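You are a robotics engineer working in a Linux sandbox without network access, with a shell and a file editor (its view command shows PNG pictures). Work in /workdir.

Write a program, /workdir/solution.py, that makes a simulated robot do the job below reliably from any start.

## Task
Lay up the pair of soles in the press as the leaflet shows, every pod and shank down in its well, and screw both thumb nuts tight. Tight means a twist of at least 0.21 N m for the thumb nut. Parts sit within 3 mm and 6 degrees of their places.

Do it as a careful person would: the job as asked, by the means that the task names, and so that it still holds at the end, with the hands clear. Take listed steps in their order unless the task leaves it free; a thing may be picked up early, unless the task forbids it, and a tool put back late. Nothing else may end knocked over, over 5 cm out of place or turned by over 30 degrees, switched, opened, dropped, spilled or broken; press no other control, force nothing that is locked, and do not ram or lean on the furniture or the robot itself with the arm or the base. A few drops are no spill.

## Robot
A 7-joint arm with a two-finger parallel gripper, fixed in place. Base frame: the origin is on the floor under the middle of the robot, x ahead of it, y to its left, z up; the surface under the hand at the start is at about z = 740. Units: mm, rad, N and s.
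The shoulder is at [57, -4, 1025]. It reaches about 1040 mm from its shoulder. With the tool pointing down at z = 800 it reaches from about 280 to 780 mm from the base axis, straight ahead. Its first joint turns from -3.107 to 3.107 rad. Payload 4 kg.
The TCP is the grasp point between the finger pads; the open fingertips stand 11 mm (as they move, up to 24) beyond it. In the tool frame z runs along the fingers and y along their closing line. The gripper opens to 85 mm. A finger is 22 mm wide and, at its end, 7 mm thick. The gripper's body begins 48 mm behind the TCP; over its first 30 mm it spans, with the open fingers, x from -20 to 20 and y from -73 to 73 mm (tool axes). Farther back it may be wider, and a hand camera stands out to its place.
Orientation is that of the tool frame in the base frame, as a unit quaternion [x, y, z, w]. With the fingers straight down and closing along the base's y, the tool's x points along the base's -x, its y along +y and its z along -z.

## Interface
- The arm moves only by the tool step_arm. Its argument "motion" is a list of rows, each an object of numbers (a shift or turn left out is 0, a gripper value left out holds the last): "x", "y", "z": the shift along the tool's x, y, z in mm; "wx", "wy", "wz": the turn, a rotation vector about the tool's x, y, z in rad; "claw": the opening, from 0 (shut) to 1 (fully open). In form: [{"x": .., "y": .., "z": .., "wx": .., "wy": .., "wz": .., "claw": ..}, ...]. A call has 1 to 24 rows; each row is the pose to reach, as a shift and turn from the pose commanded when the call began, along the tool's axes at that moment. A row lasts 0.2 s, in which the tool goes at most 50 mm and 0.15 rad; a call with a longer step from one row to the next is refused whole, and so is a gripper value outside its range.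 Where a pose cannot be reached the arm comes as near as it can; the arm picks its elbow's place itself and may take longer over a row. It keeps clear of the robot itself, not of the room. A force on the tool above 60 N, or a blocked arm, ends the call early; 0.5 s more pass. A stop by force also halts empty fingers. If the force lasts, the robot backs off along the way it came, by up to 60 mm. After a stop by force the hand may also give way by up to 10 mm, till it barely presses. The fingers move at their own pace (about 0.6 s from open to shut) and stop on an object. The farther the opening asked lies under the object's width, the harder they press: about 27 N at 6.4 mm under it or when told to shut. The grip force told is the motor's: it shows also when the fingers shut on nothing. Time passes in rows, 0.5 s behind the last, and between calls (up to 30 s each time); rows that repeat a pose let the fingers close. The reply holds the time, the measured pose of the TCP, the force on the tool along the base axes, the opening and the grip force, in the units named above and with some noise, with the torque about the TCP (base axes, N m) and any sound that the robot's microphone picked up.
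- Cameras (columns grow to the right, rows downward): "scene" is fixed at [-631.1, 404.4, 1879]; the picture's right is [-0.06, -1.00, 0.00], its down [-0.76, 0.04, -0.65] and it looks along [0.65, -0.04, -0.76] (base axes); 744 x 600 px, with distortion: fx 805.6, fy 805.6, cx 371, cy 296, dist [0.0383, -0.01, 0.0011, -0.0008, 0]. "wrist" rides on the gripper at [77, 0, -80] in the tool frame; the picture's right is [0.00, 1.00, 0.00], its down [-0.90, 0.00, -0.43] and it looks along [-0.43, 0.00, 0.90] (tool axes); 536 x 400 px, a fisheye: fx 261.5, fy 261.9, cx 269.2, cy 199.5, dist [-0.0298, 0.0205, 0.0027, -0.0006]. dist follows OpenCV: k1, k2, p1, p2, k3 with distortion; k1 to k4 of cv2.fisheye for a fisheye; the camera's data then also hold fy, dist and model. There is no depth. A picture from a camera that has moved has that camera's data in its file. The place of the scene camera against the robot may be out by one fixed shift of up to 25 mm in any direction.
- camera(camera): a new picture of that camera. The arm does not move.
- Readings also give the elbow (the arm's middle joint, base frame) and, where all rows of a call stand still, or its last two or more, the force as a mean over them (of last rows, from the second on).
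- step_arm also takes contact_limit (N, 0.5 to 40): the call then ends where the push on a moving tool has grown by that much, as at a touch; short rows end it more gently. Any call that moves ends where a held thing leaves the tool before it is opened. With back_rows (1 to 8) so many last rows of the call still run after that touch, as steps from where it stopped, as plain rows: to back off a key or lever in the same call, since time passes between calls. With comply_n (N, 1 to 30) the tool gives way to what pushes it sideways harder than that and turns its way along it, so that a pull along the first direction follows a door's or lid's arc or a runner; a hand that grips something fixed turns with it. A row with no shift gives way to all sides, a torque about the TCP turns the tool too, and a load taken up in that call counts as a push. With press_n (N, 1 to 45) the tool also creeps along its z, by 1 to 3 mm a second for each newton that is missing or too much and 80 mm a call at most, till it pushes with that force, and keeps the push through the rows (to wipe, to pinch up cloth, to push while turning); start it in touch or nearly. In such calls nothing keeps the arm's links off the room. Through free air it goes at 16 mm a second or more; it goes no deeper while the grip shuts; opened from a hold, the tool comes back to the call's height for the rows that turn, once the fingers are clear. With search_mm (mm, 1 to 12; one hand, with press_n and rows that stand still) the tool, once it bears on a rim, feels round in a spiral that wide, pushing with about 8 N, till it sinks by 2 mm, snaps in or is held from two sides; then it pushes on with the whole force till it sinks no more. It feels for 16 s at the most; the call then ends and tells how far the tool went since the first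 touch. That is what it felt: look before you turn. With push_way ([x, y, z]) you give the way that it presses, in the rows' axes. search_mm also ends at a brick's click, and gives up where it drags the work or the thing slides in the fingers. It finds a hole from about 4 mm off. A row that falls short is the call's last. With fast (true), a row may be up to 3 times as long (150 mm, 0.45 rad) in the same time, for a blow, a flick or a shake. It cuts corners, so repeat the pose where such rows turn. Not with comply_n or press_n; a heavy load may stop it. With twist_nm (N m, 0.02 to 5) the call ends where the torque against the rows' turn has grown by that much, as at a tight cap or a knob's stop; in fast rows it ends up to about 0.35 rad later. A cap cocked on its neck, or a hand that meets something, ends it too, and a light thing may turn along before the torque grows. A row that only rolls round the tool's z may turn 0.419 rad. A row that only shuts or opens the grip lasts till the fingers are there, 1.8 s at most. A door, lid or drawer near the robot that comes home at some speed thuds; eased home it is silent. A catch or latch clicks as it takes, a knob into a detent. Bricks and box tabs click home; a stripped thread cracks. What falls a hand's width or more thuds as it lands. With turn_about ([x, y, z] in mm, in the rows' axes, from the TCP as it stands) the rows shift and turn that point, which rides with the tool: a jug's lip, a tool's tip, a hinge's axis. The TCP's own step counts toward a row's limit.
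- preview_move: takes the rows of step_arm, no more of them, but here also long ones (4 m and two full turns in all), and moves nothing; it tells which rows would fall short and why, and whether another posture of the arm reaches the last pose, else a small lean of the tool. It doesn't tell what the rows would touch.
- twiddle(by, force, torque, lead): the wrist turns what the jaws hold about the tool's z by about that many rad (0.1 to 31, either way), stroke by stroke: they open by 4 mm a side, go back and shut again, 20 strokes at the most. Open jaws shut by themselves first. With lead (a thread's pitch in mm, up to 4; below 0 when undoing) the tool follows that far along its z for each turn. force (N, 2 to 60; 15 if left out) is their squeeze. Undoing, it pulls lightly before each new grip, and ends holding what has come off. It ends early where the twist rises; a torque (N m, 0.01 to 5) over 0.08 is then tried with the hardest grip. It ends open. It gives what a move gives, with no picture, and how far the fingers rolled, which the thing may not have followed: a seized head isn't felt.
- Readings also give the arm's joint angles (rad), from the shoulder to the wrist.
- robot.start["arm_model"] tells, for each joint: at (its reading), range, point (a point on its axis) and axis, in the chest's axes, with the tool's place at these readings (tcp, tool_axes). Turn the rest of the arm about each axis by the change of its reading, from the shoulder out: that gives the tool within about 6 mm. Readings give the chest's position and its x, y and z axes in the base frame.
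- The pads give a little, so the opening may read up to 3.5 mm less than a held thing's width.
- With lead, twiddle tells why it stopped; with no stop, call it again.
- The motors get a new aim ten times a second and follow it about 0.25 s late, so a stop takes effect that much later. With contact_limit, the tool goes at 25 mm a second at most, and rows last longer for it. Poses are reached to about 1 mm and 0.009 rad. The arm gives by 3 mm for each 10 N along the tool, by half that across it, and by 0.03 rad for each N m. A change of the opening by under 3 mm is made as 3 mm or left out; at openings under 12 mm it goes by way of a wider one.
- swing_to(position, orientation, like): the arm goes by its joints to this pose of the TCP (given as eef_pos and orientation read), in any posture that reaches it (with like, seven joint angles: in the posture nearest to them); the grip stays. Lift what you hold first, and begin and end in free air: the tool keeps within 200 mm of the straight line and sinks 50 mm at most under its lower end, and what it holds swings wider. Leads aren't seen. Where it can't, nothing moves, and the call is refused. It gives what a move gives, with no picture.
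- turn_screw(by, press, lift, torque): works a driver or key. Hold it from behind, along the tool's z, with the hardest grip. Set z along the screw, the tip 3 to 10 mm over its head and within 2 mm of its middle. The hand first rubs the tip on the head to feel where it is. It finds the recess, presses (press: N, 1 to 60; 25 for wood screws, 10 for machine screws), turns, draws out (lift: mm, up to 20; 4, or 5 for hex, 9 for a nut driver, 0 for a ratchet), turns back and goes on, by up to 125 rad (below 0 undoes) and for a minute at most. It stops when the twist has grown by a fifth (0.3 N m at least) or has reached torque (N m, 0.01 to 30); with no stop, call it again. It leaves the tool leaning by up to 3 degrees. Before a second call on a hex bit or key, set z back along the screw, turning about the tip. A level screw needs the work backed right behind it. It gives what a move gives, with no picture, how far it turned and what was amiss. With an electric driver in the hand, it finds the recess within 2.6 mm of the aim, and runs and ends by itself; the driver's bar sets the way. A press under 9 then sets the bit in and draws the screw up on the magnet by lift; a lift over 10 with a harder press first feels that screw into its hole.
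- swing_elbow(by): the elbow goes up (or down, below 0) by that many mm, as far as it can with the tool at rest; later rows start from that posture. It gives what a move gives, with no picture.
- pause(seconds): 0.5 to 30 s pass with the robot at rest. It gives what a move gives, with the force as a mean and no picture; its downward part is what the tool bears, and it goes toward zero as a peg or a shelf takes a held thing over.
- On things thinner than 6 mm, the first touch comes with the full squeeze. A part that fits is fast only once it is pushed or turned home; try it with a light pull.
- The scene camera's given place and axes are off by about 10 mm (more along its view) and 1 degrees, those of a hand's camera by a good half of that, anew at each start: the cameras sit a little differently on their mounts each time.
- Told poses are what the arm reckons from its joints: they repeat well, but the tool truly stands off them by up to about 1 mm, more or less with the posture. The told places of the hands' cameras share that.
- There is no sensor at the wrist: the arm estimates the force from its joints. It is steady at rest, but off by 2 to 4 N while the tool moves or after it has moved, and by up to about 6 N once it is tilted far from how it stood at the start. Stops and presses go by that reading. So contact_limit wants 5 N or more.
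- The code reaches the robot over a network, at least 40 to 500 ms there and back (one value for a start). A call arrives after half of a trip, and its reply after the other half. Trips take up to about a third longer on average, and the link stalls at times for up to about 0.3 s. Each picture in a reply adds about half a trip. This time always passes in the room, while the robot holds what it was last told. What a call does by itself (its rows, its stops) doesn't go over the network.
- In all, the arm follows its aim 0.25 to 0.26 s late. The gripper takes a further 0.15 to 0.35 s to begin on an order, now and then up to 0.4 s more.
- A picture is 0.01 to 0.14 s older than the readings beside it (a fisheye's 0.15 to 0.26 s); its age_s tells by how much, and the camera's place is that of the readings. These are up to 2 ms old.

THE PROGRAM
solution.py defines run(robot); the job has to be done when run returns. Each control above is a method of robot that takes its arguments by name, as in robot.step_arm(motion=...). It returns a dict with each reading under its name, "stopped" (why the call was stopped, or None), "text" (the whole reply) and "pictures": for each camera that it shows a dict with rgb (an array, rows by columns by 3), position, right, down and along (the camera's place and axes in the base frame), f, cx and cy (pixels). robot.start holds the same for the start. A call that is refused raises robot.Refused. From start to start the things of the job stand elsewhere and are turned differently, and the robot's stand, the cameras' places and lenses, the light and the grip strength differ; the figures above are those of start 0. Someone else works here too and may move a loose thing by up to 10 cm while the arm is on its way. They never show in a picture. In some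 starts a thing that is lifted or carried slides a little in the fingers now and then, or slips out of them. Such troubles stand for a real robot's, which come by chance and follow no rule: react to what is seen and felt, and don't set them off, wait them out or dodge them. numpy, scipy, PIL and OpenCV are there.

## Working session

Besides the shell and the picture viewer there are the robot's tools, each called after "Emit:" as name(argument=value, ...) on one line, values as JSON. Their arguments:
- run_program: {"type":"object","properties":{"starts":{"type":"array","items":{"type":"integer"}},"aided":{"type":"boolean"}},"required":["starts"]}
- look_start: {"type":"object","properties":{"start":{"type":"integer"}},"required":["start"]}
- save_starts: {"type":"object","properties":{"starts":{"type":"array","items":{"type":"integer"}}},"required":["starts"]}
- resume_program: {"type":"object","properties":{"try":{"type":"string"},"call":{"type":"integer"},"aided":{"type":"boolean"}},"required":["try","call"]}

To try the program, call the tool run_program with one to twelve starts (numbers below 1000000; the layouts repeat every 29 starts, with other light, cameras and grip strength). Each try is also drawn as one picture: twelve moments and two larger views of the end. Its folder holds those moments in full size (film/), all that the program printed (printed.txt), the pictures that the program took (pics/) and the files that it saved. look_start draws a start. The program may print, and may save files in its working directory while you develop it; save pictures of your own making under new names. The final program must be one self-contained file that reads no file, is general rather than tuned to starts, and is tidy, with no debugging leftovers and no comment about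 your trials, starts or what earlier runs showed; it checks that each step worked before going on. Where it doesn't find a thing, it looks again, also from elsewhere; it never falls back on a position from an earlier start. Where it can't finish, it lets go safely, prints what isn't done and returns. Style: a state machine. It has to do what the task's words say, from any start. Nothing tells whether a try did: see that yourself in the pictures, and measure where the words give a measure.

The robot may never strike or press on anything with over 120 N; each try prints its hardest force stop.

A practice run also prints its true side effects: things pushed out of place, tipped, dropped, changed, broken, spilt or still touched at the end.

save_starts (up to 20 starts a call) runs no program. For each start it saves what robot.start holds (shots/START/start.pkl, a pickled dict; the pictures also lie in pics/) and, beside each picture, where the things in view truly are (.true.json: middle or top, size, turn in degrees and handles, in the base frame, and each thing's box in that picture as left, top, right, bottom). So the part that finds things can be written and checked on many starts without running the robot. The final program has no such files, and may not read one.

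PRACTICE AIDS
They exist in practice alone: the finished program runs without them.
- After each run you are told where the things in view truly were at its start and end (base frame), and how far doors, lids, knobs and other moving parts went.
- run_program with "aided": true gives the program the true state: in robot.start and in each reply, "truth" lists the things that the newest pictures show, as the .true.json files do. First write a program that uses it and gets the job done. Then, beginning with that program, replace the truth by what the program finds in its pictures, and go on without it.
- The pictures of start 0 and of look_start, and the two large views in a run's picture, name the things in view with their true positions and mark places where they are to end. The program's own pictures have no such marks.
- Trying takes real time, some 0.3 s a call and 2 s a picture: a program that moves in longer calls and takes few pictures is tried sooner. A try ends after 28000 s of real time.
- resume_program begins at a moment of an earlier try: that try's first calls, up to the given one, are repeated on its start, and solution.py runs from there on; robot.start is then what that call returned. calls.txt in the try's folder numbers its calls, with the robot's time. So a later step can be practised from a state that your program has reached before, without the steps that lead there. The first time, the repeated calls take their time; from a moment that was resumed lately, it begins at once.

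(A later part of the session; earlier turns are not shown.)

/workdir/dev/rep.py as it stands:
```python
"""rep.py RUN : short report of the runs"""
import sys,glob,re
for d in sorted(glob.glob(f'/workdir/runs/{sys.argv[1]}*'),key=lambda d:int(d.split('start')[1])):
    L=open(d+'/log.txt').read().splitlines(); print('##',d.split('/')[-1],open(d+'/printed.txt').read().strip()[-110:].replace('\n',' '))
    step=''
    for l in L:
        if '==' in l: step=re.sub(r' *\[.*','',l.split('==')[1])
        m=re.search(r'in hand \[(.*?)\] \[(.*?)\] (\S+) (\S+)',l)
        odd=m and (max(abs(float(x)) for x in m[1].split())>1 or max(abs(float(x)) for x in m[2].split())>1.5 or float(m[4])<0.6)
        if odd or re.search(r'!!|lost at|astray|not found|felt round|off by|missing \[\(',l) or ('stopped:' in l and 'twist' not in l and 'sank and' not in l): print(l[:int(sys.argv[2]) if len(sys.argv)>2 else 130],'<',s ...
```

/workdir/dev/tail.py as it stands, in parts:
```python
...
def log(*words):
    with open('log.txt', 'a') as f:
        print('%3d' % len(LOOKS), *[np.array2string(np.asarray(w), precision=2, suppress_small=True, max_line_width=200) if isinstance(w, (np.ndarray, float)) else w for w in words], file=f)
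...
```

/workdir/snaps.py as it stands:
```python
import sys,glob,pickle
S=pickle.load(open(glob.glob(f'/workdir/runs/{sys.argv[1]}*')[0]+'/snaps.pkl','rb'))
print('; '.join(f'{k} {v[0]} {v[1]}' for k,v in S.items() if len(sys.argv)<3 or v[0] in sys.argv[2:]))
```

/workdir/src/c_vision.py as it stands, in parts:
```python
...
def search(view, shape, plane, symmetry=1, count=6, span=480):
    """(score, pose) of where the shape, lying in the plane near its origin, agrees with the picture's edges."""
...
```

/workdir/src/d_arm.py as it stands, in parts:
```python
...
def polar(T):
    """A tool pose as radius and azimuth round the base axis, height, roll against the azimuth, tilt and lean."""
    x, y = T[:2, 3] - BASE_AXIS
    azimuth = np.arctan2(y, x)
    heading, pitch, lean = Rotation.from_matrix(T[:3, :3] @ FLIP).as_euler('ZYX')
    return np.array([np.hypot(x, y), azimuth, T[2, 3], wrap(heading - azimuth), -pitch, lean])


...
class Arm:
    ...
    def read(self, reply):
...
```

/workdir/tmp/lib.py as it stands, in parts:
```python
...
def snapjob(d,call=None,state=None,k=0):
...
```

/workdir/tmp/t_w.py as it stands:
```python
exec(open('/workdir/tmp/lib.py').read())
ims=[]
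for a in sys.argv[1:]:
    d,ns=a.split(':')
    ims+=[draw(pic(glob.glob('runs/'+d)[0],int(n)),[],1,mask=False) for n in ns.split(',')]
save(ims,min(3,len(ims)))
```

Emit:
run_program(starts=[112,113,114,115,116,117,118,119,120,121,122,123])

```text
start 112: the program ran to its end; ended at 1147 s after 379 calls; force stops 0; side effects: none; picture: runs/039_start112/film.png
truly, at the start (base frame, mm): left outsole middle [573.0, 312.0, 744.0], turned -93.0 degrees; left midsole middle [493.0, -220.0, 748.0], turned -90.0 degrees; left press board middle [403.0, 591.0, 752.0], turned 174.0 degrees; yellow heel pod middle [336.0, 328.0, 745.0], turned -88.0 degrees; red ball pod middle [311.0, 596.0, 745.0], turned 158.0 degrees; green small pod middle [269.0, 93.0, 745.0], turned 169.0 degrees; green small pod middle [299.0, 470.0, 745.0], turned -33.0 degrees; white arch shank middle [407.0, 260.0, 745.0], turned -30.0 degrees; right outsole middle [626.0, -108.0, 744.0], turned -83.0 degrees; right midsole middle [520.0, 417.0, 748.0], turned -92.0 degrees; right press board middle [515.0, -348.0, 752.0], turned 96.0 degrees; yellow heel pod middle [380.0, -445.0, 745.0], turned -103.0 degrees; red ball pod middle [396.0, -115.0, 745.0], turned 55.0 degrees; green small pod middle [361.0, 64.0, 745.0], turned 94.0 degrees; green small pod middle [267.0, -341.0, 745.0], turned 174.0 degrees; white arch shank middle [333.0, -323.0, 745.0], turned -61.0 degrees
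truly, at the end (base frame, mm): left outsole middle [504.0, 149.0, 756.0], turned -90.0 degrees; left midsole middle [504.0, 150.0, 768.0], turned -90.0 degrees; left press board middle [505.0, 151.0, 789.0], turned -90.0 degrees; right outsole middle [504.0, 40.0, 756.0], turned -90.0 degrees; right midsole middle [503.0, 39.0, 768.0], turned -90.0 degrees; right press board middle [504.0, 39.0, 789.0], turned -90.0 degrees; red clamp bar middle [496.0, 94.0, 807.0], turned -90.0 degrees; thumb nut middle [496.0, 214.0, 819.0], turned 69.0 degrees; thumb nut middle [496.0, -24.0, 819.0], turned -171.0 degrees; leaflet middle [824.0, 209.0, 873.0], turned -88.0 degrees
Done: the soles are laid up and both nuts are tight.

start 113: the program ran to its end; ended at 1199 s after 423 calls; force stops 0; side effects: none; picture: runs/039_start113/film.png
truly, at the start (base frame, mm): left outsole middle [274.0, 495.0, 744.0], turned 139.0 degrees; left midsole middle [673.0, 164.0, 748.0], turned -39.0 degrees; left press board middle [130.0, 717.0, 752.0], turned 169.0 degrees; yellow heel pod middle [150.0, 397.0, 745.0], turned 142.0 degrees; red ball pod middle [79.0, 548.0, 745.0], turned -133.0 degrees; green small pod middle [125.0, 464.0, 745.0], turned 120.0 degrees; green small pod middle [212.0, 302.0, 745.0], turned 28.0 degrees; white arch shank middle [61.0, 465.0, 745.0], turned 61.0 degrees; right outsole middle [575.0, 222.0, 744.0], turned -48.0 degrees; right midsole middle [231.0, 599.0, 748.0], turned -46.0 degrees; right press board middle [762.0, -6.0, 752.0], turned -172.0 degrees; yellow heel pod middle [471.0, 40.0, 745.0], turned -58.0 degrees; red ball pod middle [639.0, -136.0, 745.0], turned 14.0 degrees; green small pod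 middle [438.0, 150.0, 745.0], turned 50.0 degrees; green small pod middle [500.0, -12.0, 745.0], turned -112.0 degrees; white arch shank middle [592.0, -24.0, 745.0], turned -137.0 degrees
truly, at the end (base frame, mm): left outsole middle [391.0, 391.0, 756.0], turned -46.0 degrees; left midsole middle [390.0, 392.0, 768.0], turned -45.0 degrees; left press board middle [391.0, 392.0, 789.0], turned -45.0 degrees; right outsole middle [469.0, 314.0, 756.0], turned -45.0 degrees; right midsole middle [468.0, 314.0, 768.0], turned -45.0 degrees; right press board middle [469.0, 314.0, 789.0], turned -45.0 degrees; red clamp bar middle [426.0, 347.0, 807.0], turned -45.0 degrees; thumb nut middle [341.0, 431.0, 819.0], turned 81.0 degrees; thumb nut middle [509.0, 263.0, 819.0], turned -65.0 degrees; leaflet middle [737.0, 476.0, 873.0], turned -49.0 degrees
Done: the soles are laid up and both nuts are tight.

start 114: the program ran to its end; ended at 1512 s after 462 calls; force stops 0; side effects: none; picture: runs/039_start114/film.png
truly, at the start (base frame, mm): left outsole middle [645.0, 306.0, 744.0], turned -94.0 degrees; left midsole middle [771.0, -232.0, 748.0], turned -105.0 degrees; left press board middle [682.0, 520.0, 752.0], turned -89.0 degrees; yellow heel pod middle [478.0, 336.0, 745.0], turned -55.0 degrees; red ball pod middle [440.0, 548.0, 745.0], turned -92.0 degrees; green small pod middle [548.0, 640.0, 745.0], turned -127.0 degrees; green small pod middle [710.0, 620.0, 745.0], turned 122.0 degrees; white arch shank middle [450.0, 466.0, 745.0], turned -73.0 degrees; right outsole middle [688.0, -105.0, 744.0], turned -91.0 degrees; right midsole middle [660.0, 414.0, 748.0], turned -89.0 degrees; right press board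 middle [650.0, -403.0, 752.0], turned 84.0 degrees; yellow heel pod middle [513.0, -303.0, 745.0], turned -116.0 degrees; red ball pod middle [429.0, -217.0, 745.0], turned 66.0 degrees; green small pod middle [468.0, -101.0, 745.0], turned 46.0 degrees; green small pod middle [433.0, -33.0, 745.0], turned 168.0 degrees; white arch shank middle [457.0, -383.0, 745.0], turned 178.0 degrees
truly, at the end (base frame, mm): left outsole middle [654.0, 151.0, 756.0], turned -90.0 degrees; left midsole middle [655.0, 151.0, 768.0], turned -90.0 degrees; left press board middle [655.0, 151.0, 789.0], turned -90.0 degrees; right outsole middle [655.0, 41.0, 756.0], turned -90.0 degrees; right midsole middle [654.0, 41.0, 768.0], turned -90.0 degrees; right press board middle [655.0, 41.0, 789.0], turned -90.0 degrees; red clamp bar middle [647.0, 96.0, 807.0], turned -90.0 degrees; thumb nut middle [646.0, 214.0, 819.0], turned -23.0 degrees; thumb nut middle [646.0, -24.0, 819.0], turned 121.0 degrees; leaflet middle [897.0, 181.0, 873.0], turned -91.0 degrees
Done: the soles are laid up and both nuts are tight.

start 115: the program ran to its end; ended at 1230 s after 460 calls; force stops 0; side effects: none; picture: runs/039_start115/film.png
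truly, at the start (base frame, mm): left outsole middle [606.0, 311.0, 744.0], turned -86.0 degrees; left midsole middle [654.0, -220.0, 748.0], turned -90.0 degrees; left press board middle [699.0, 512.0, 752.0], turned -89.0 degrees; yellow heel pod middle [503.0, 514.0, 745.0], turned 155.0 degrees; red ball pod middle [445.0, 480.0, 745.0], turned -12.0 degrees; green small pod middle [697.0, 599.0, 745.0], turned -135.0 degrees; green small pod middle [537.0, 647.0, 745.0], turned -38.0 degrees; white arch shank middle [457.0, 405.0, 745.0], turned -57.0 degrees; right outsole middle [639.0, -110.0, 744.0], turned -97.0 degrees; right midsole middle [660.0, 414.0, 748.0], turned -89.0 degrees; right press board middle [692.0, -376.0, 752.0], turned -121.0 degrees; yellow heel pod middle [452.0, -172.0, 745.0], turned -112.0 degrees; red ball pod middle [495.0, -113.0, 745.0], turned 86.0 degrees; green small pod middle [494.0, -236.0, 745.0], turned 151.0 degrees; green small pod middle [544.0, -338.0, 745.0], turned 23.0 degrees; white arch shank middle [479.0, -363.0, 745.0], turned 6.0 degrees
truly, at the end (base frame, mm): left outsole middle [654.0, 150.0, 756.0], turned -90.0 degrees; left midsole middle [654.0, 150.0, 768.0], turned -90.0 degrees; left press board middle [655.0, 151.0, 789.0], turned -90.0 degrees; right outsole middle [654.0, 40.0, 756.0], turned -90.0 degrees; right midsole middle [654.0, 39.0, 768.0], turned -90.0 degrees; right press board middle [655.0, 40.0, 789.0], turned -90.0 degrees; red clamp bar middle [646.0, 96.0, 807.0], turned -90.0 degrees; thumb nut middle [646.0, 214.0, 819.0], turned 75.0 degrees; thumb nut middle [646.0, -24.0, 819.0], turned 83.0 degrees; leaflet middle [922.0, -24.0, 873.0], turned -100.0 degrees
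Done: the soles are laid up and both nuts are tight.

start 116: the program ran to its end; ended at 1252 s after 407 calls; force stops 0; side effects: none; picture: runs/039_start116/film.png
truly, at the start (base frame, mm): left outsole middle [288.0, 581.0, 744.0], turned -45.0 degrees; left midsole middle [662.0, 229.0, 748.0], turned -45.0 degrees; left press board middle [141.0, 810.0, 752.0], turned -40.0 degrees; yellow heel pod middle [34.0, 524.0, 745.0], turned -134.0 degrees; red ball pod middle [131.0, 456.0, 745.0], turned 34.0 degrees; green small pod middle [-90.0, 656.0, 745.0], turned 18.0 degrees; green small pod middle [7.0, 583.0, 745.0], turned -65.0 degrees; white arch shank middle [41.0, 631.0, 745.0], turned -162.0 degrees; right outsole middle [599.0, 312.0, 744.0], turned -47.0 degrees; right midsole middle [240.0, 705.0, 748.0], turned -60.0 degrees; right press board middle [776.0, 159.0, 752.0], turned -35.0 degrees; yellow heel pod middle [425.0, 153.0, 745.0], turned 96.0 degrees; red ball pod middle [579.0, 37.0, 745.0], turned -38.0 degrees; green small pod middle [489.0, 132.0, 745.0], turned 27.0 degrees; green small pod middle [508.0, 88.0, 745.0], turned -53.0 degrees; white arch shank middle [729.0, -28.0, 745.0], turned -9.0 degrees
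truly, at the end (base frame, mm): left outsole middle [391.0, 463.0, 756.0], turned -45.0 degrees; left midsole middle [391.0, 463.0, 768.0], turned -45.0 degrees; left press board middle [392.0, 464.0, 789.0], turned -45.0 degrees; right outsole middle [469.0, 385.0, 756.0], turned -44.0 degrees; right midsole middle [469.0, 384.0, 768.0], turned -45.0 degrees; right press board middle [469.0, 384.0, 789.0], turned -45.0 degrees; red clamp bar middle [425.0, 418.0, 807.0], turned -45.0 degrees; thumb nut middle [341.0, 502.0, 819.0], turned -16.0 degrees; thumb nut middle [509.0, 334.0, 819.0], turned -167.0 degrees; leaflet middle [702.0, 545.0, 873.0], turned -44.0 degrees
Done: the soles are laid up and both nuts are tight.

start 117: the program ran to its end; ended at 1088 s after 398 calls; force stops 0; side effects: none; picture: runs/039_start117/film.png
truly, at the start (base frame, mm): left outsole middle [293.0, 565.0, 744.0], turned -43.0 degrees; left midsole middle [660.0, 202.0, 748.0], turned -46.0 degrees; left press board middle [68.0, 756.0, 752.0], turned -162.0 degrees; yellow heel pod middle [117.0, 460.0, 745.0], turned -50.0 degrees; red ball pod middle [123.0, 390.0, 745.0], turned 39.0 degrees; green small pod middle [58.0, 482.0, 745.0], turned 93.0 degrees; green small pod middle [4.0, 518.0, 745.0], turned 111.0 degrees; white arch shank middle [85.0, 522.0, 745.0], turned 47.0 degrees; right outsole middle [581.0, 287.0, 744.0], turned -54.0 degrees; right midsole middle [213.0, 637.0, 748.0], turned -44.0 degrees; right press board middle [755.0, 52.0, 752.0], turned -148.0 degrees; yellow heel pod middle [476.0, 132.0, 745.0], turned 126.0 degrees; red ball pod middle [597.0, 62.0, 745.0], turned 142.0 degrees; green small pod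 middle [694.0, -76.0, 745.0], turned 93.0 degrees; green small pod middle [533.0, 50.0, 745.0], turned -110.0 degrees; white arch shank middle [598.0, -38.0, 745.0], turned -51.0 degrees
truly, at the end (base frame, mm): left outsole middle [392.0, 463.0, 756.0], turned -45.0 degrees; left midsole middle [391.0, 464.0, 768.0], turned -45.0 degrees; left press board middle [392.0, 463.0, 789.0], turned -45.0 degrees; right outsole middle [470.0, 386.0, 756.0], turned -45.0 degrees; right midsole middle [470.0, 386.0, 768.0], turned -45.0 degrees; right press board middle [470.0, 385.0, 789.0], turned -45.0 degrees; red clamp bar middle [424.0, 418.0, 807.0], turned 135.0 degrees; thumb nut middle [341.0, 502.0, 819.0], turned 128.0 degrees; thumb nut middle [509.0, 334.0, 819.0], turned 93.0 degrees; leaflet middle [635.0, 607.0, 873.0], turned -48.0 degrees
Done: the soles are laid up and both nuts are tight.

start 118: the program ran to its end; ended at 1176 s after 424 calls; force stops 0; side effects: none; picture: runs/039_start118/film.png
truly, at the start (base frame, mm): left outsole middle [325.0, 533.0, 744.0], turned -43.0 degrees; left midsole middle [727.0, 184.0, 748.0], turned -45.0 degrees; left press board middle [136.0, 748.0, 752.0], turned 112.0 degrees; yellow heel pod middle [160.0, 422.0, 745.0], turned -75.0 degrees; red ball pod middle [101.0, 461.0, 745.0], turned -56.0 degrees; green small pod middle [23.0, 542.0, 745.0], turned 157.0 degrees; green small pod middle [41.0, 599.0, 745.0], turned -3.0 degrees; white arch shank middle [114.0, 538.0, 745.0], turned 136.0 degrees; right outsole middle [616.0, 247.0, 744.0], turned -47.0 degrees; right midsole middle [237.0, 637.0, 748.0], turned 127.0 degrees; right press board middle [880.0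, 126.0, 752.0], turned 100.0 degrees; yellow heel pod middle [500.0, 91.0, 745.0], turned -79.0 degrees; red ball pod middle [757.0, -82.0, 745.0], turned 104.0 degrees; green small pod middle [492.0, 171.0, 745.0], turned -12.0 degrees; green small pod middle [610.0, -56.0, 745.0], turned 58.0 degrees; white arch shank middle [534.0, 42.0, 745.0], turned -53.0 degrees
truly, at the end (base frame, mm): left outsole middle [426.0, 427.0, 756.0], turned -45.0 degrees; left midsole middle [426.0, 427.0, 768.0], turned -45.0 degrees; left press board middle [427.0, 427.0, 789.0], turned -45.0 degrees; right outsole middle [504.0, 350.0, 756.0], turned -45.0 degrees; right midsole middle [504.0, 349.0, 768.0], turned -45.0 degrees; right press board middle [505.0, 349.0, 789.0], turned -45.0 degrees; red clamp bar middle [460.0, 383.0, 807.0], turned -45.0 degrees; thumb nut middle [376.0, 467.0, 819.0], turned -76.0 degrees; thumb nut middle [544.0, 299.0, 819.0], turned 106.0 degrees; leaflet middle [625.0, 574.0, 873.0], turned -44.0 degrees
Done: the soles are laid up and both nuts are tight.

start 119: the program ran to its end; ended at 1180 s after 428 calls; force stops 0; side effects: none; picture: runs/039_start119/film.png
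truly, at the start (base frame, mm): left outsole middle [545.0, 213.0, 744.0], turned -89.0 degrees; left midsole middle [695.0, -312.0, 748.0], turned 91.0 degrees; left press board middle [604.0, 421.0, 752.0], turned -90.0 degrees; yellow heel pod middle [420.0, 320.0, 745.0], turned 5.0 degrees; red ball pod middle [480.0, 537.0, 745.0], turned -132.0 degrees; green small pod middle [437.0, 389.0, 745.0], turned 86.0 degrees; green small pod middle [386.0, 223.0, 745.0], turned -160.0 degrees; white arch shank middle [580.0, 506.0, 745.0], turned 112.0 degrees; right outsole middle [610.0, -211.0, 744.0], turned -92.0 degrees; right midsole middle [665.0, 318.0, 748.0], turned -85.0 degrees; right press board middle [784.0, -490.0, 752.0], turned 149.0 degrees; yellow heel pod middle [479.0, -499.0, 745.0], turned -62.0 degrees; red ball pod middle [594.0, -395.0, 745.0], turned -64.0 degrees; green small pod middle [471.0, -245.0, 745.0], turned 92.0 degrees; green small pod middle [444.0, -145.0, 745.0], turned -116.0 degrees; white arch shank middle [647.0, -457.0, 745.0], turned -36.0 degrees
truly, at the end (base frame, mm): left outsole middle [604.0, 50.0, 756.0], turned -90.0 degrees; left midsole middle [604.0, 50.0, 768.0], turned -90.0 degrees; left press board middle [604.0, 50.0, 789.0], turned -90.0 degrees; right outsole middle [604.0, -60.0, 756.0], turned -90.0 degrees; right midsole middle [603.0, -60.0, 768.0], turned -90.0 degrees; right press board middle [604.0, -60.0, 789.0], turned -90.0 degrees; red clamp bar middle [596.0, -4.0, 807.0], turned -90.0 degrees; thumb nut middle [596.0, 114.0, 819.0], turned 29.0 degrees; thumb nut middle [596.0, -124.0, 819.0], turned -110.0 degrees; leaflet middle [872.0, 17.0, 873.0], turned -101.0 degrees
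Done: the soles are laid up and both nuts are tight.

start 120: the program ran to its end; ended at 1220 s after 399 calls; force stops 0; side effects: none; picture: runs/039_start120/film.png
truly, at the start (base frame, mm): left outsole middle [498.0, 346.0, 744.0], turned -87.0 degrees; left midsole middle [616.0, -203.0, 748.0], turned -74.0 degrees; left press board middle [597.0, 635.0, 752.0], turned 68.0 degrees; yellow heel pod middle [383.0, 656.0, 745.0], turned -171.0 degrees; red ball pod middle [428.0, 590.0, 745.0], turned 19.0 degrees; green small pod middle [321.0, 145.0, 745.0], turned -93.0 degrees; green small pod middle [344.0, 349.0, 745.0], turned -87.0 degrees; white arch shank middle [367.0, 494.0, 745.0], turned -3.0 degrees; right outsole middle [556.0, -69.0, 744.0], turned -89.0 degrees; right midsole middle [504.0, 482.0, 748.0], turned -96.0 degrees; right press board middle [517.0, -397.0, 752.0], turned 136.0 degrees; yellow heel pod middle [342.0, -108.0, 745.0], turned -79.0 degrees; red ball pod middle [349.0, -314.0, 745.0], turned 73.0 degrees; green small pod middle [416.0, 36.0, 745.0], turned -73.0 degrees; green small pod middle [409.0, -253.0, 745.0], turned -89.0 degrees; white arch shank middle [392.0, -181.0, 745.0], turned -63.0 degrees
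truly, at the end (base frame, mm): left outsole middle [555.0, 200.0, 756.0], turned -90.0 degrees; left midsole middle [555.0, 199.0, 768.0], turned -90.0 degrees; left press board middle [555.0, 200.0, 789.0], turned -90.0 degrees; right outsole middle [555.0, 90.0, 756.0], turned -89.0 degrees; right midsole middle [554.0, 90.0, 768.0], turned -90.0 degrees; right press board middle [554.0, 90.0, 789.0], turned -90.0 degrees; red clamp bar middle [547.0, 144.0, 807.0], turned -90.0 degrees; thumb nut middle [546.0, 26.0, 819.0], turned -146.0 degrees; thumb nut middle [546.0, 264.0, 819.0], turned -22.0 degrees; leaflet middle [830.0, 118.0, 873.0], turned -92.0 degrees
Done: the soles are laid up and both nuts are tight.

start 121: the program ran to its end; ended at 1193 s after 412 calls; force stops 0; side effects: none; picture: runs/039_start121/film.png
truly, at the start (base frame, mm): left outsole middle [546.0, 363.0, 744.0], turned -90.0 degrees; left midsole middle [556.0, -179.0, 748.0], turned -90.0 degrees; left press board middle [641.0, 642.0, 752.0], turned -1.0 degrees; yellow heel pod middle [373.0, 326.0, 745.0], turned 96.0 degrees; red ball pod middle [490.0, 536.0, 745.0], turned 0.0 degrees; green small pod middle [321.0, 519.0, 745.0], turned -79.0 degrees; green small pod middle [389.0, 691.0, 745.0], turned -137.0 degrees; white arch shank middle [443.0, 595.0, 745.0], turned -21.0 degrees; right outsole middle [562.0, -64.0, 744.0], turned -88.0 degrees; right midsole middle [587.0, 462.0, 748.0], turned -89.0 degrees; right press board middle [680.0, -286.0, 752.0], turned -84.0 degrees; yellow heel pod middle [363.0, -275.0, 745.0], turned 35.0 degrees; red ball pod middle [505.0, -365.0, 745.0], turned -132.0 degrees; green small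 pod middle [398.0, -111.0, 745.0], turned -151.0 degrees; green small pod middle [388.0, -389.0, 745.0], turned 138.0 degrees; white arch shank middle [364.0, -158.0, 745.0], turned 79.0 degrees
truly, at the end (base frame, mm): left outsole middle [555.0, 200.0, 756.0], turned -90.0 degrees; left midsole middle [555.0, 200.0, 768.0], turned -90.0 degrees; left press board middle [555.0, 200.0, 789.0], turned -90.0 degrees; right outsole middle [555.0, 91.0, 756.0], turned -90.0 degrees; right midsole middle [555.0, 90.0, 768.0], turned -90.0 degrees; right press board middle [555.0, 91.0, 789.0], turned -90.0 degrees; red clamp bar middle [546.0, 144.0, 807.0], turned -90.0 degrees; thumb nut middle [546.0, 264.0, 819.0], turned -113.0 degrees; thumb nut middle [546.0, 26.0, 819.0], turned 81.0 degrees; leaflet middle [868.0, 131.0, 873.0], turned -93.0 degrees
Done: the soles are laid up and both nuts are tight.

start 122: the program ran to its end; ended at 1131 s after 391 calls; force stops 0; side effects: none; picture: runs/039_start122/film.png
truly, at the start (base frame, mm): left outsole middle [606.0, 263.0, 744.0], turned -109.0 degrees; left midsole middle [510.0, -274.0, 748.0], turned -91.0 degrees; left press board middle [485.0, 562.0, 752.0], turned 60.0 degrees; yellow heel pod middle [400.0, 261.0, 745.0], turned -155.0 degrees; red ball pod middle [354.0, 329.0, 745.0], turned 58.0 degrees; green small pod middle [273.0, 264.0, 745.0], turned -57.0 degrees; green small pod middle [292.0, 412.0, 745.0], turned -173.0 degrees; white arch shank middle [318.0, 565.0, 745.0], turned -153.0 degrees; right outsole middle [489.0, -157.0, 744.0], turned -93.0 degrees; right midsole middle [428.0, 412.0, 748.0], turned 88.0 degrees; right press board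 middle [412.0, -438.0, 752.0], turned 179.0 degrees; yellow heel pod middle [312.0, -518.0, 745.0], turned 164.0 degrees; red ball pod middle [619.0, -388.0, 745.0], turned -47.0 degrees; green small pod middle [519.0, -360.0, 745.0], turned 44.0 degrees; green small pod middle [304.0, -405.0, 745.0], turned -165.0 degrees; white arch shank middle [303.0, -265.0, 745.0], turned -171.0 degrees
truly, at the end (base frame, mm): left outsole middle [505.0, 100.0, 756.0], turned -90.0 degrees; left midsole middle [504.0, 100.0, 768.0], turned -90.0 degrees; left press board middle [504.0, 101.0, 789.0], turned -90.0 degrees; right outsole middle [504.0, -10.0, 756.0], turned -90.0 degrees; right midsole middle [504.0, -9.0, 768.0], turned -90.0 degrees; right press board middle [504.0, -10.0, 789.0], turned -90.0 degrees; red clamp bar middle [496.0, 46.0, 807.0], turned -90.0 degrees; thumb nut middle [496.0, 164.0, 819.0], turned -73.0 degrees; thumb nut middle [496.0, -74.0, 819.0], turned -105.0 degrees; leaflet middle [776.0, -58.0, 873.0], turned -94.0 degrees
Done: the soles are laid up and both nuts are tight.

start 123: the program ran to its end; ended at 1267 s after 420 calls; force stops 0; side effects: none; picture: runs/039_start123/film.png
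truly, at the start (base frame, mm): left outsole middle [610.0, 301.0, 744.0], turned -88.0 degrees; left midsole middle [651.0, -211.0, 748.0], turned -90.0 degrees; left press board middle [669.0, 580.0, 752.0], turned 133.0 degrees; yellow heel pod middle [502.0, 500.0, 745.0], turned -72.0 degrees; red ball pod middle [422.0, 600.0, 745.0], turned 84.0 degrees; green small pod middle [417.0, 440.0, 745.0], turned 135.0 degrees; green small pod middle [395.0, 533.0, 745.0], turned 33.0 degrees; white arch shank middle [464.0, 410.0, 745.0], turned 175.0 degrees; right outsole middle [643.0, -115.0, 744.0], turned -89.0 degrees; right midsole middle [615.0, 409.0, 748.0], turned -87.0 degrees; right press board middle [569.0, -323.0, 752.0], turned -89.0 degrees; yellow heel pod middle [468.0, -151.0, 745.0], turned -18.0 degrees; red ball pod middle [406.0, -220.0, 745.0], turned -12.0 degrees; green small pod middle [492.0, -205.0, 745.0], turned 60.0 degrees; green small pod middle [420.0, -87.0, 745.0], turned 178.0 degrees; white arch shank middle [653.0, -423.0, 745.0], turned -39.0 degrees
truly, at the end (base frame, mm): left outsole middle [604.0, 150.0, 756.0], turned -90.0 degrees; left midsole middle [604.0, 151.0, 768.0], turned -90.0 degrees; left press board middle [604.0, 150.0, 789.0], turned -90.0 degrees; right outsole middle [605.0, 40.0, 756.0], turned -90.0 degrees; right midsole middle [605.0, 40.0, 768.0], turned -90.0 degrees; right press board middle [603.0, 40.0, 789.0], turned -90.0 degrees; red clamp bar middle [596.0, 96.0, 807.0], turned 90.0 degrees; thumb nut middle [596.0, -24.0, 819.0], turned 148.0 degrees; thumb nut middle [596.0, 214.0, 819.0], turned 10.0 degrees; leaflet middle [912.0, 110.0, 873.0], turned -86.0 degrees
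Done: the soles are laid up and both nuts are tight.
```

```bash
cd /workdir && python dev/rep.py 039 150 | grep -v "felt round\|off by\|   stopped: stopped" | head -120
```

```text
## 039_start112 Done: the soles are laid up and both nuts are tight.
## 039_start113 Done: the soles are laid up and both nuts are tight.
 26    in hand [-2.61 -0.88 -1.35] [-0.15  2.9  -1.21] 0.82 0.99 <  midsole (left)
 35 !! setback in carry stopped in row 16: the held thing left the tool; the commanded pose is now the measured one <  shank (left)
 35    lost at [-90.9 208.5  11.7   0.1  -0.3  54.1] 11.2 <  shank (left)
 39 !! setback in carry stopped in row 21: the held thing left the tool; the commanded pose is now the measured one <  shank (left)
 39    lost at [-12.3  60.9  39.7  -0.2   0.2  -0.2] 11.2 <  shank (left)
 42    astray at ([-53.1, 57.9, 24.5, 0.0, 0.0, -2.4], 0.97) ([-53.1, 57.9, 24.5, 0.0, 0.0, -2.4], 0.97) <  shank (left)
109    in hand [ 0.15  0.25 -2.95] [-0.22  2.03 -0.26] 0.63 0.83 <  press board (right)
## 039_start114 Done: the soles are laid up and both nuts are tight.
 91 !! setback in seek the arm fell short <  press board (left)
115    in hand [-0.69  0.11 -3.8 ] [-0.04 -8.43 -0.22] 0.8 0.6 <  bar
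115 !! setback in align the part has tipped in the fingers <  bar
117 !! setback in seek the part is not to be seen <  bar
120    astray at ([-180.2, 60.2, -12.0, 0.0, 0.0, 90.7], 1.0) ([-180.2, 60.2, -12.0, 0.0, 0.0, 90.7], 1.0) <  bar
## 039_start115 Done: the soles are laid up and both nuts are tight.
 24 !! setback in pick the part is not under the hand <  midsole (left)
 28 !! setback in carry stopped in row 10: the held thing left the tool; the commanded pose is now the measured one <  midsole (left)
 28    lost at [-102.7 -223.    17.1    0.    -0.2   -0.4] 44.8 <  midsole (left)
 31    astray at ([-45.6, -237.6, -12.0, 0.0, 0.0, -4.5], 1.0) ([-45.6, -237.6, -12.0, 0.0, 0.0, -4.5], 1.0) <  midsole (left)
 78 !! setback in carry stopped in row 9: the held thing left the tool; the commanded pose is now the measured one <  green small pod (left)
 78    lost at [-88.6 250.8   6.5  -0.2  -0.1  59.2] 13.5 <  green small pod (left)
102    in hand [ 0.66  0.8  -0.02] [-0.01 -0.39  0.  ] 0.85 0.51 <  green small pod (right)
106 !! setback in set_down stopped in row 9: the held thing left the tool; the commanded pose is now the measured one <  press board (left)
106    lost at [ -5.1 361.8   2.8   0.2  -0.3   0.5] 25.2 <  press board (left)
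## 039_start116 Done: the soles are laid up and both nuts are tight.
 35 !! setback in pick the fingers did not shut on the part as planned <  shank (left)
## 039_start117 Done: the soles are laid up and both nuts are tight.
 10 !! setback in survey stopped in row 14: the arm was blocked (arm near the robot's body); the commanded pose is now the measured one < 
 77 !! setback in pick the part is not under the hand <  green small pod (left)
107    in hand [-1.2   0.06 -0.04] [-0.   -0.2  -0.02] 0.45 1. <  bar
## 039_start118 Done: the soles are laid up and both nuts are tight.
 43 !! setback in pick the part is not under the hand <  shank (right)
116    in hand [-1.07  0.05 -0.09] [0.   0.17 0.12] 0.53 1. <  bar
## 039_start119 Done: the soles are laid up and both nuts are tight.
 19 !! setback in pick the part is not under the hand <  outsole (right)
 22    astray at ([101.2, -224.4, -12.0, 0.0, 0.0, -1.8], 1.0) ([101.2, -224.4, -12.0, 0.0, 0.0, -1.8], 1.0) <  outsole (right)
## 039_start120 Done: the soles are laid up and both nuts are tight.
105    in hand [ 0.35  0.01 -0.46] [ 0.01 -2.39  0.01] 0.81 0.98 <  bar
## 039_start121 Done: the soles are laid up and both nuts are tight.
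 63 !! setback in pick the part is not under the hand <  red ball pod (right)
## 039_start122 Done: the soles are laid up and both nuts are tight.
 26    in hand [-1.25 -0.79 -0.9 ] [-0.02  1.84 -1.22] 0.86 1. <  midsole (left)
 31    in hand [-2.7   0.82 -1.19] [0.05 2.47 1.27] 0.88 1. <  midsole (right)
 39 !! setback in pick the part is not under the hand <  shank (right)
 44    in hand [ 1.4   0.   -0.15] [-0.   -1.85  0.57] 0.7 1. <  shank (right)
 73 !! setback in carry stopped in row 14: the held thing left the tool; the commanded pose is now the measured one <  green small pod (right)
 73    lost at [  57.  -230.7   14.7   -0.3    0.1    1.5] 14. <  green small pod (right)
108    in hand [ 2.5   0.02 -0.14] [-0.01 -1.06 -0.  ] 0.75 0.76 <  thumb nut (left)
## 039_start123 Done: the soles are laid up and both nuts are tight.
 25 !! setback in carry stopped in row 12: the held thing left the tool; the commanded pose is now the measured one <  midsole (left)
 25    lost at [-126.3 -255.8   12.2    0.2   -0.3   -8.8] 42.9 <  midsole (left)
 28    astray at ([-105.1, -258.0, -4.7, 1.2, 4.3, -19.3], 1.0) ([-105.1, -258.0, -4.7, 1.2, 4.3, -19.3], 1.0) <  midsole (left)
108    in hand [ 0.52  0.71 -0.38] [-0.01  2.43 -0.21] 0.62 0.76 <  press board (right)
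```

```bash
cd /workdir && grep -B3 -A6 "was blocked" runs/039_start117/log.txt | cut -c1-200 | head -24; echo; grep -B14 -A8 "fell short" runs/039_start114/log.txt | cut -c1-200; echo; grep -B6 -A14 "has tipped" runs/039_start114/log.txt | cut -c1-170; echo;  grep -B4 -A8 "did not shut" runs/039_start116/log.txt | cut -c1-170; python snaps.py 039_start117 | cut -c1-300
```

```text
  6 press [431.09 424.52 752.  ] 45.15 miss 0.98 told [ 77.16   0.15 -80.  ]
  7 leaflet [179.5 -10.2 -12.    0.    0.   -3.4]
 10    stopped: stopped in row 14: the arm was blocked (arm near the robot's body); the commanded pose is now the measured one force [ 0.4 -1.7  2. ] z 1040.5
 10    off by [ 2.47  6.75  0.37  0.   -0.    0.  ] 
 10    stopped: stopped in row 14: the arm was blocked (arm near the robot's body); the commanded pose is now the measured one force [ 0.4 -1.7  2. ] z 1040.5
 10 !! setback in survey stopped in row 14: the arm was blocked (arm near the robot's body); the commanded pose is now the measured one
 15 missing [] 19
 15 == outsole (left) [  3.  197.8 -12.    0.    0.    2.2] r 612.2
 17    confirm [  2.3 197.2 -12.    0.    0.    2.1] ([2.3, 196.8, -12.0, 0.0, 0.0, 2.1], 1.0)
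 18    shut 51.5 33.9 moved [-0.14  0.2  -2.12] 0.69 0.98 [-0.52 -4.21] J [ 0.9  -1.16]
 18    goal cost 0.04 0.
 19    in hand [ 0.1  -0.01 -0.12] [ 0.01  0.1  -0.03] 0.69 1.

 88    confirm [-154.3  430.2  -12.     0.     0.     0. ] ([-154.3, 430.0, -12.0, 0.0, 0.0, 0.0], 1.0)
 89    shut 20.7 23.7 moved [0.1  0.54 0.  ] 0.85 1. [-0.24 -1.13] J [ 1.23 -0.07]
 89    goal cost 0.73 -135.
 90    in hand [ 0.19 -0.09  0.02] [ 0.   -0.34  0.  ] 0.85 0.96
 90    midsole [ -0.1 -54.1  -0.1] [ -0.8 -54.2   0.2] 0.78 0.98
 90    seat 6.29 [ 0.35  0.21  6.29 -0.13  0.09 -0.2 ] [0.6 0.6 2.7]
 90    tamp -0.44
 91    stage with [-0.69  0.52  0.  ] 33. True
 91 == press board (left) [ 27.2 424.9 -12.    0.    0.    0.8] r 811.27
 91    off by [ 91.91 317.99  55.26  -0.53  -0.26   1.48] 09.9]
out of reach, approached as far as the arm can: row 9 (row 9: joint 4 at its end (1 is at the shoulder); short by 24.0 mm and 0.105 rad)
joints allow a turn about the tool's z of: [1.222, -4.887]
chest position: [0.2, 0.2, 1024.8]
chest axes: [[1.0, 0.0, 0.0], [0.0, 1.0, 0.0], [0.0, 0.0, 1.0]]
 91 !! setback in seek the arm fell short
 92    stage with [-0.69  0.52 -0.  ] 33. True
 92 == press board (left) [ 27.2 424.9 -12.    0.    0.    1. ] r 811.26
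 94    confirm [ 27.8 424.6 -12.    0.    0.    1. ] ([27.9, 424.7, -12.0, 0.0, 0.0, 0.9], 0.99)
 95    shut 33.9 29.4 moved [-0.2  0.7  0.2] 0.45 0.94 [ 0.06 -1.07] J [ 0.91 -0.71]
 95    set down at [-30.  279.4 -12.    0.    0.    0.9]
 96    in hand [-0.86  0.38  0.05] [-0.   -0.69 -0.18] 0.44 1.
 96 == press board (left) [-30.  279.4 -12.    0.    0.    0.9] r 678.12
 98    confirm [-28.2 279.9 -12.    0.    0.    0.8] ([-28.0, 279.9, -12.0, 0.0, 0.0, 0.6], 0.96)

113    shut 28.1 28.9 moved [-1.97 -0.23  0.16] 0.5 0.82 [-0.24 -1.04] J [0.55 1.34]
113    goal cost 0.41 0.
114    in hand [-0.43  0.05 -0.04] [-0.    0.02 -0.12] 0.5 0.85
114    seat 14.43 [ 0.15  0.17 14.43  0.04 -0.38 -0.25] [-1.2 -0.9  0.1]
114    felt round [-3.12 -0.27 13.82 -0.52  0.03  0.56]
115    in hand [-0.69  0.11 -3.8 ] [-0.04 -8.43 -0.22] 0.8 0.6
115 !! setback in align the part has tipped in the fingers
115    set down at [-179.8    4.3  -12.     0.     0.    90.8]
116    in hand [-0.79 -0.01  0.  ] [-0.    0.19 -0.01] 0.8 0.6
116 == bar [-179.8    4.3  -12.     0.     0.    90.8] r 426.88
117    missed bar [-179.8    4.3  -12.     0.     0.    90.8]
117 !! setback in seek the part is not to be seen
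120    astray at ([-180.2, 60.2, -12.0, 0.0, 0.0, 90.7], 1.0) ([-180.2, 60.2, -12.0, 0.0, 0.0, 90.7], 1.0)
120 == bar [-180.2   60.2  -12.     0.     0.    90.7] r 442.93
122    confirm [-180.    60.1  -12.     0.     0.    90.8] ([-179.9, 60.0, -12.0, 0.0, 0.0, 90.8], 1.0)
123    shut 28.1 28.9 moved [-0.24 -0.57 -0.05] 0.58 1. [-0.03 -1.15] J [0.58 1.13]
123    goal cost 0.41 0.
124    in hand [ 0.16 -0.01 -0.  ] [-0.    0.02 -0.02] 0.58 1.
124    seat 2.88 [-0.27 -0.13  2.88  0.12  0.35  0.07] [-0.6  1.7 -0.3]
124    stopped: stopped in row 2: it sank and bears again, or is held from two sides; the commanded pose is now the measured one force [-3.   0.8  0.9] z 827.5
124    felt round [ 0.61 -0.66 -0.76  0.2  -0.71  0.23]

 32    lies [-0.28  0.12  0.   -0.21] 1. 0.95
 32 == shank (left) [-128.9  422.4  -12.     0.     0.    62.4] r 631.57
 34    confirm [-128.8  422.7  -12.     0.     0.    62.2] ([-129.0, 422.3, -12.0, 0.0, 0.0, 62.5], 0.99)
 35    shut 10.9 0.1 moved [-0.86 -0.21  2.18] 0.47 0.38 [-0.04 -2.05] J [ 1.18 -0.13]
 35 !! setback in pick the fingers did not shut on the part as planned
 36    missed shank [-129.   422.3  -12.     0.     0.    62.5]
 36    new shank [-133.2  477.9  -12.     0.     0.    60.5] 1. 1
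 36 == shank (left) [-133.2  477.9  -12.     0.     0.    60.5] r 670.32
 38    confirm [-133.1  478.   -12.     0.     0.    60.6] ([-133.5, 477.6, -12.0, 0.0, 0.0, 60.4], 1.0)
 39    shut 18.2 25.2 moved [ 0.29  0.54 -0.67] 0.69 0.98 [0.26 0.27] J [ 1.27 -0.14]
 39    goal cost 0.05 0.
 40    in hand [-0.1  -0.01  0.04] [-0.    0.02  0.1 ] 0.69 1.
 40    midsole [-0.2 55.  -0.1] [-0.2 55.  -0. ] 0.65 0.96
0 find_press outsole (left); 3 gauge outsole (left); 13 find_leaflet outsole (left); 15 survey outsole (left); 22 recover outsole (left); 32 seek outsole (left); 34 pick outsole (left); 39 carry outsole (left); 40 align outsole (left); 42 seat outsole (left); 44 check outsole (left); 46 tick_off out
```

```bash
cd /workdir && grep -B22 "has tipped" runs/039_start114/log.txt | cut -c1-170 | head -16; python tmp/t_w.py 039_start114:111,112,113,114,115,116; cat > tmp/t64.py <<'E'
exec(open('/workdir/tmp/lib.py').read())
j=snapjob('runs/039_start117',22); print(polar(j.arm.T),j.arm.joints); print(j.arm.text)
j=snapjob('runs/039_start114',state='recover'); print(polar(j.arm.T),j.arm.joints); print(j.arm.text)
E
python tmp/t64.py
```

```text
101    lies [0.69 0.73 0.   0.07] 0.93 0.94
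101    stage with [0.48 0.17 0.  ] 33. True
101 == press board (right) [  -5.4 -500.3  -12.     0.     0.   173.1] r 714.58
103    confirm [  -4.1 -498.4  -12.     0.     0.   173.4] ([-4.5, -498.7, -12.0, 0.0, 0.0, 173.5], 1.0)
104    shut 33.9 28.8 moved [-0.03 -0.65 -0.11] 0.6 0.97 [-0.35 -0.55] J [1.07 0.81]
104    set down at [  -4.4 -445.6  -12.     0.     0.  -141.5]
105    in hand [-0.32  0.09  0.26] [-0.01 -0.    0.11] 0.6 1.
105 == press board (right) [  -4.4 -445.6  -12.     0.     0.  -141.5] r 686.
107    confirm [  -4.2 -445.4  -12.     0.     0.  -141.5] ([-4.4, -445.0, -12.0, 0.0, 0.0, -141.4], 0.98)
108    shut 33.9 29. moved [ 0.42 -1.3  -0.02] 0.62 0.99 [-0.22 -0.56] J [ 1.38 -1.6 ]
108    goal cost 0.02 0.
109    in hand [-0.03 -0.05 -0.2 ] [-0.02  0.15 -0.05] 0.62 0.91
109    seat -0.17 [ 0.08  0.06 -0.17 -0.01  0.02  0.13] [-1.1  0.3  2.9]
110    lies [0.02 0.41 0.   0.05] 0.97 0.93
110 == bar [-172.2    1.6  -12.     0.     0.    90.8] r 433.61
112    confirm [-172.2    2.   -12.     0.     0.    90.8] ([-172.1, 1.9, -12.0, 0.0, 0.0, 90.8], 1.0)
[ 492.187    1.637 1040.5     -0.849    0.349    0.001] [ 1.566  0.337 -0.354  1.552  0.469  1.148 -1.272]
clock: 47.8
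eef_pos: [27.3, 491.1, 1040.5]
orientation: [0.909, 0.378, 0.16, -0.067]
contact_force: [0.4, -1.7, 2.0]
torque: [0.45, 0.0, 0.04]
finger_gap: 85.1
gripper_force: 0.2
joint angles: [1.566, 0.337, -0.354, 1.552, 0.469, 1.148, -1.272]
elbow: [67.0, 137.3, 1423.1]
joints allow a turn about the tool's z of: [0.0, -4.887]
chest position: [0.1, -0.1, 1024.7]
chest axes: [[1.0, 0.0, 0.0], [0.0, 1.0, 0.0], [0.0, 0.0, 1.0]]
stops so far: 1
stopped in row 14: the arm was blocked (arm near the robot's body); the commanded pose is now the measured one
[707.328   0.299 861.     -1.854   0.179   0.01 ] [ 0.384  1.358  0.649  0.03  -0.469  1.808 -1.881]
clock: 615.3
eef_pos: [735.9, 208.5, 861.0]
orientation: [0.71, -0.698, 0.067, 0.059]
contact_force: [-0.2, 0.1, 1.3]
torque: [-0.09, 0.15, -0.15]
finger_gap: 45.6
gripper_force: 0.1
joint angles: [0.384, 1.358, 0.649, 0.03, -0.469, 1.808, -1.881]
elbow: [444.9, 147.9, 1109.9]
out of reach, approached as far as the arm can: row 9 (row 9: joint 4 at its end (1 is at the shoulder); short by 24.0 mm and 0.105 rad)
joints allow a turn about the tool's z of: [1.222, -4.887]
chest position: [0.2, 0.2, 1024.8]
chest axes: [[1.0, 0.0, 0.0], [0.0, 1.0, 0.0], [0.0, 0.0, 1.0]]
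```

View /workdir/tmp/a.png

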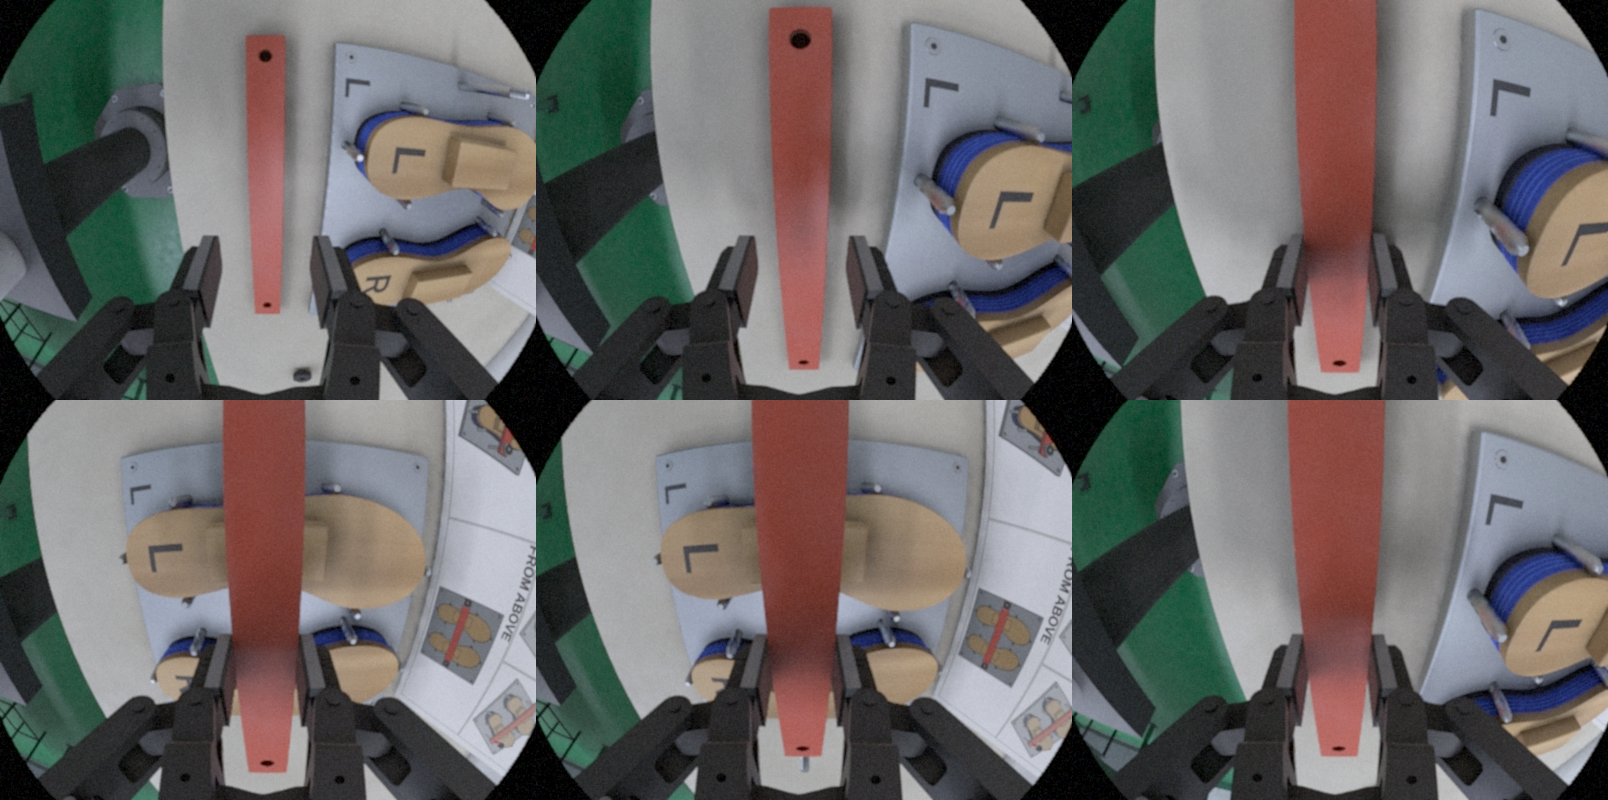

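```bash
cd /workdir && python - <<'E'
import glob,re,collections,numpy as np
D=collections.defaultdict(list)
for f in sorted(glob.glob('runs/03[89]_*/log.txt')+glob.glob('runs/02[89]_*/log.txt')):
    L=open(f).read().split('\n'); kind=None
    for i,l in enumerate(L):
        m=re.match(r'\s*\d+ == ([a-z ]+?) ?[(\[]',l)
        if m: kind=m[1]
        m=re.search(r'shut ([\d.]+) ([\d.]+) moved \[(.*?)\] ([\d.]+) ([\d.]+)',l)
        if m: D[kind,'final' if 'goal cost' in L[i+1] else 'stage' if 'set down' in L[i+1] else 'x'].append((float(m[5]),f[5:17].split('/')[0],l.split()[0],float(m[3].split()[0])))
for k in sorted(D):
    v=sorted(D[k]); print(k,len(v),[(a,b,c,d) for a,b,c,d in v[:4]] if k[0] in('bar','shank','outsole','midsole','press board') else [a[0] for a in v[:6]], 'p10',v[len(v)//10][0])
E
```

```text
('bar', 'final') 43 [(0.82, '039_start114', '113', -1.97), (0.93, '028_start45', '108', -0.48), (0.96, '038_start105', '123', 0.09), (0.97, '029_start50', '114', 0.14)] p10 0.97
('green small pod', 'final') 187 [0.33, 0.37, 0.45, 0.48, 0.5, 0.57] p10 0.77
('green small pod', 'stage') 26 [0.36, 0.67, 0.7, 0.77, 0.86, 0.89] p10 0.7
('green small pod', 'x') 2 [0.38, 0.48] p10 0.38
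('midsole', 'final') 92 [(0.98, '028_start45', '34', -0.31), (0.98, '039_start116', '30', -0.39), (0.99, '028_start43', '30', -0.46), (0.99, '028_start47', '30', -0.73)] p10 0.99
('midsole', 'stage') 8 [(0.44, '028_start37', '30', 0.72), (0.93, '029_start57', '35', -0.95), (0.93, '039_start123', '30', -0.22), (0.98, '028_start45', '30', 0.41)] p10 0.44
('outsole', 'final') 91 [(0.88, '029_start50', '15', -0.11), (0.88, '038_start108', '15', -0.17), (0.94, '039_start116', '20', 0.59), (0.95, '039_start119', '15', -0.49)] p10 0.96
('outsole', 'stage') 8 [(0.67, '028_start30', '25', -0.71), (0.67, '038_start105', '20', -1.78), (0.82, '029_start55', '35', 0.09), (0.85, '029_start55', '27', -0.14)] p10 0.67
('press board', 'final') 85 [(0.85, '029_start55', '115', 0.28), (0.86, '028_start44', '97', 0.14), (0.9, '038_start109', '124', -0.32), (0.91, '028_start45', '94', 0.24)] p10 0.93
('press board', 'stage') 60 [(0.82, '028_start37', '97', -0.0), (0.83, '029_start53', '105', -0.05), (0.84, '028_start30', '94', -0.51), (0.84, '038_start102', '98', 0.54)] p10 0.86
('red ball pod', 'final') 86 [0.46, 0.5, 0.52, 0.56, 0.68, 0.75] p10 0.8
('red ball pod', 'stage') 9 [0.41, 0.48, 0.87, 0.88, 0.93, 0.96] p10 0.41
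('red ball pod', 'x') 1 [0.27] p10 0.27
('shank', 'final') 90 [(0.81, '038_start109', '49', -3.72), (0.92, '028_start47', '40', 0.11), (0.92, '039_start113', '35', -0.61), (0.94, '028_start48', '40', 0.11)] p10 0.94
('shank', 'stage') 10 [(0.8, '028_start37', '44', 0.12), (0.8, '039_start119', '53', 0.16), (0.93, '038_start110', '35', 0.15), (0.98, '028_start36', '40', 0.15)] p10 0.8
('shank', 'x') 1 [(0.38, '039_start116', '35', -0.86)] p10 0.38
('thumb nut', 'final') 84 [0.5, 0.56, 0.57, 0.57, 0.62, 0.63] p10 0.65
('thumb nut', 'stage') 9 [0.24, 0.25, 0.28, 0.35, 0.39, 0.4] p10 0.24
('yellow heel pod', 'final') 86 [0.87, 0.89, 0.91, 0.92, 0.92, 0.92] p10 0.93
('yellow heel pod', 'stage') 4 [0.96, 0.96, 1.0, 1.0] p10 0.96
```

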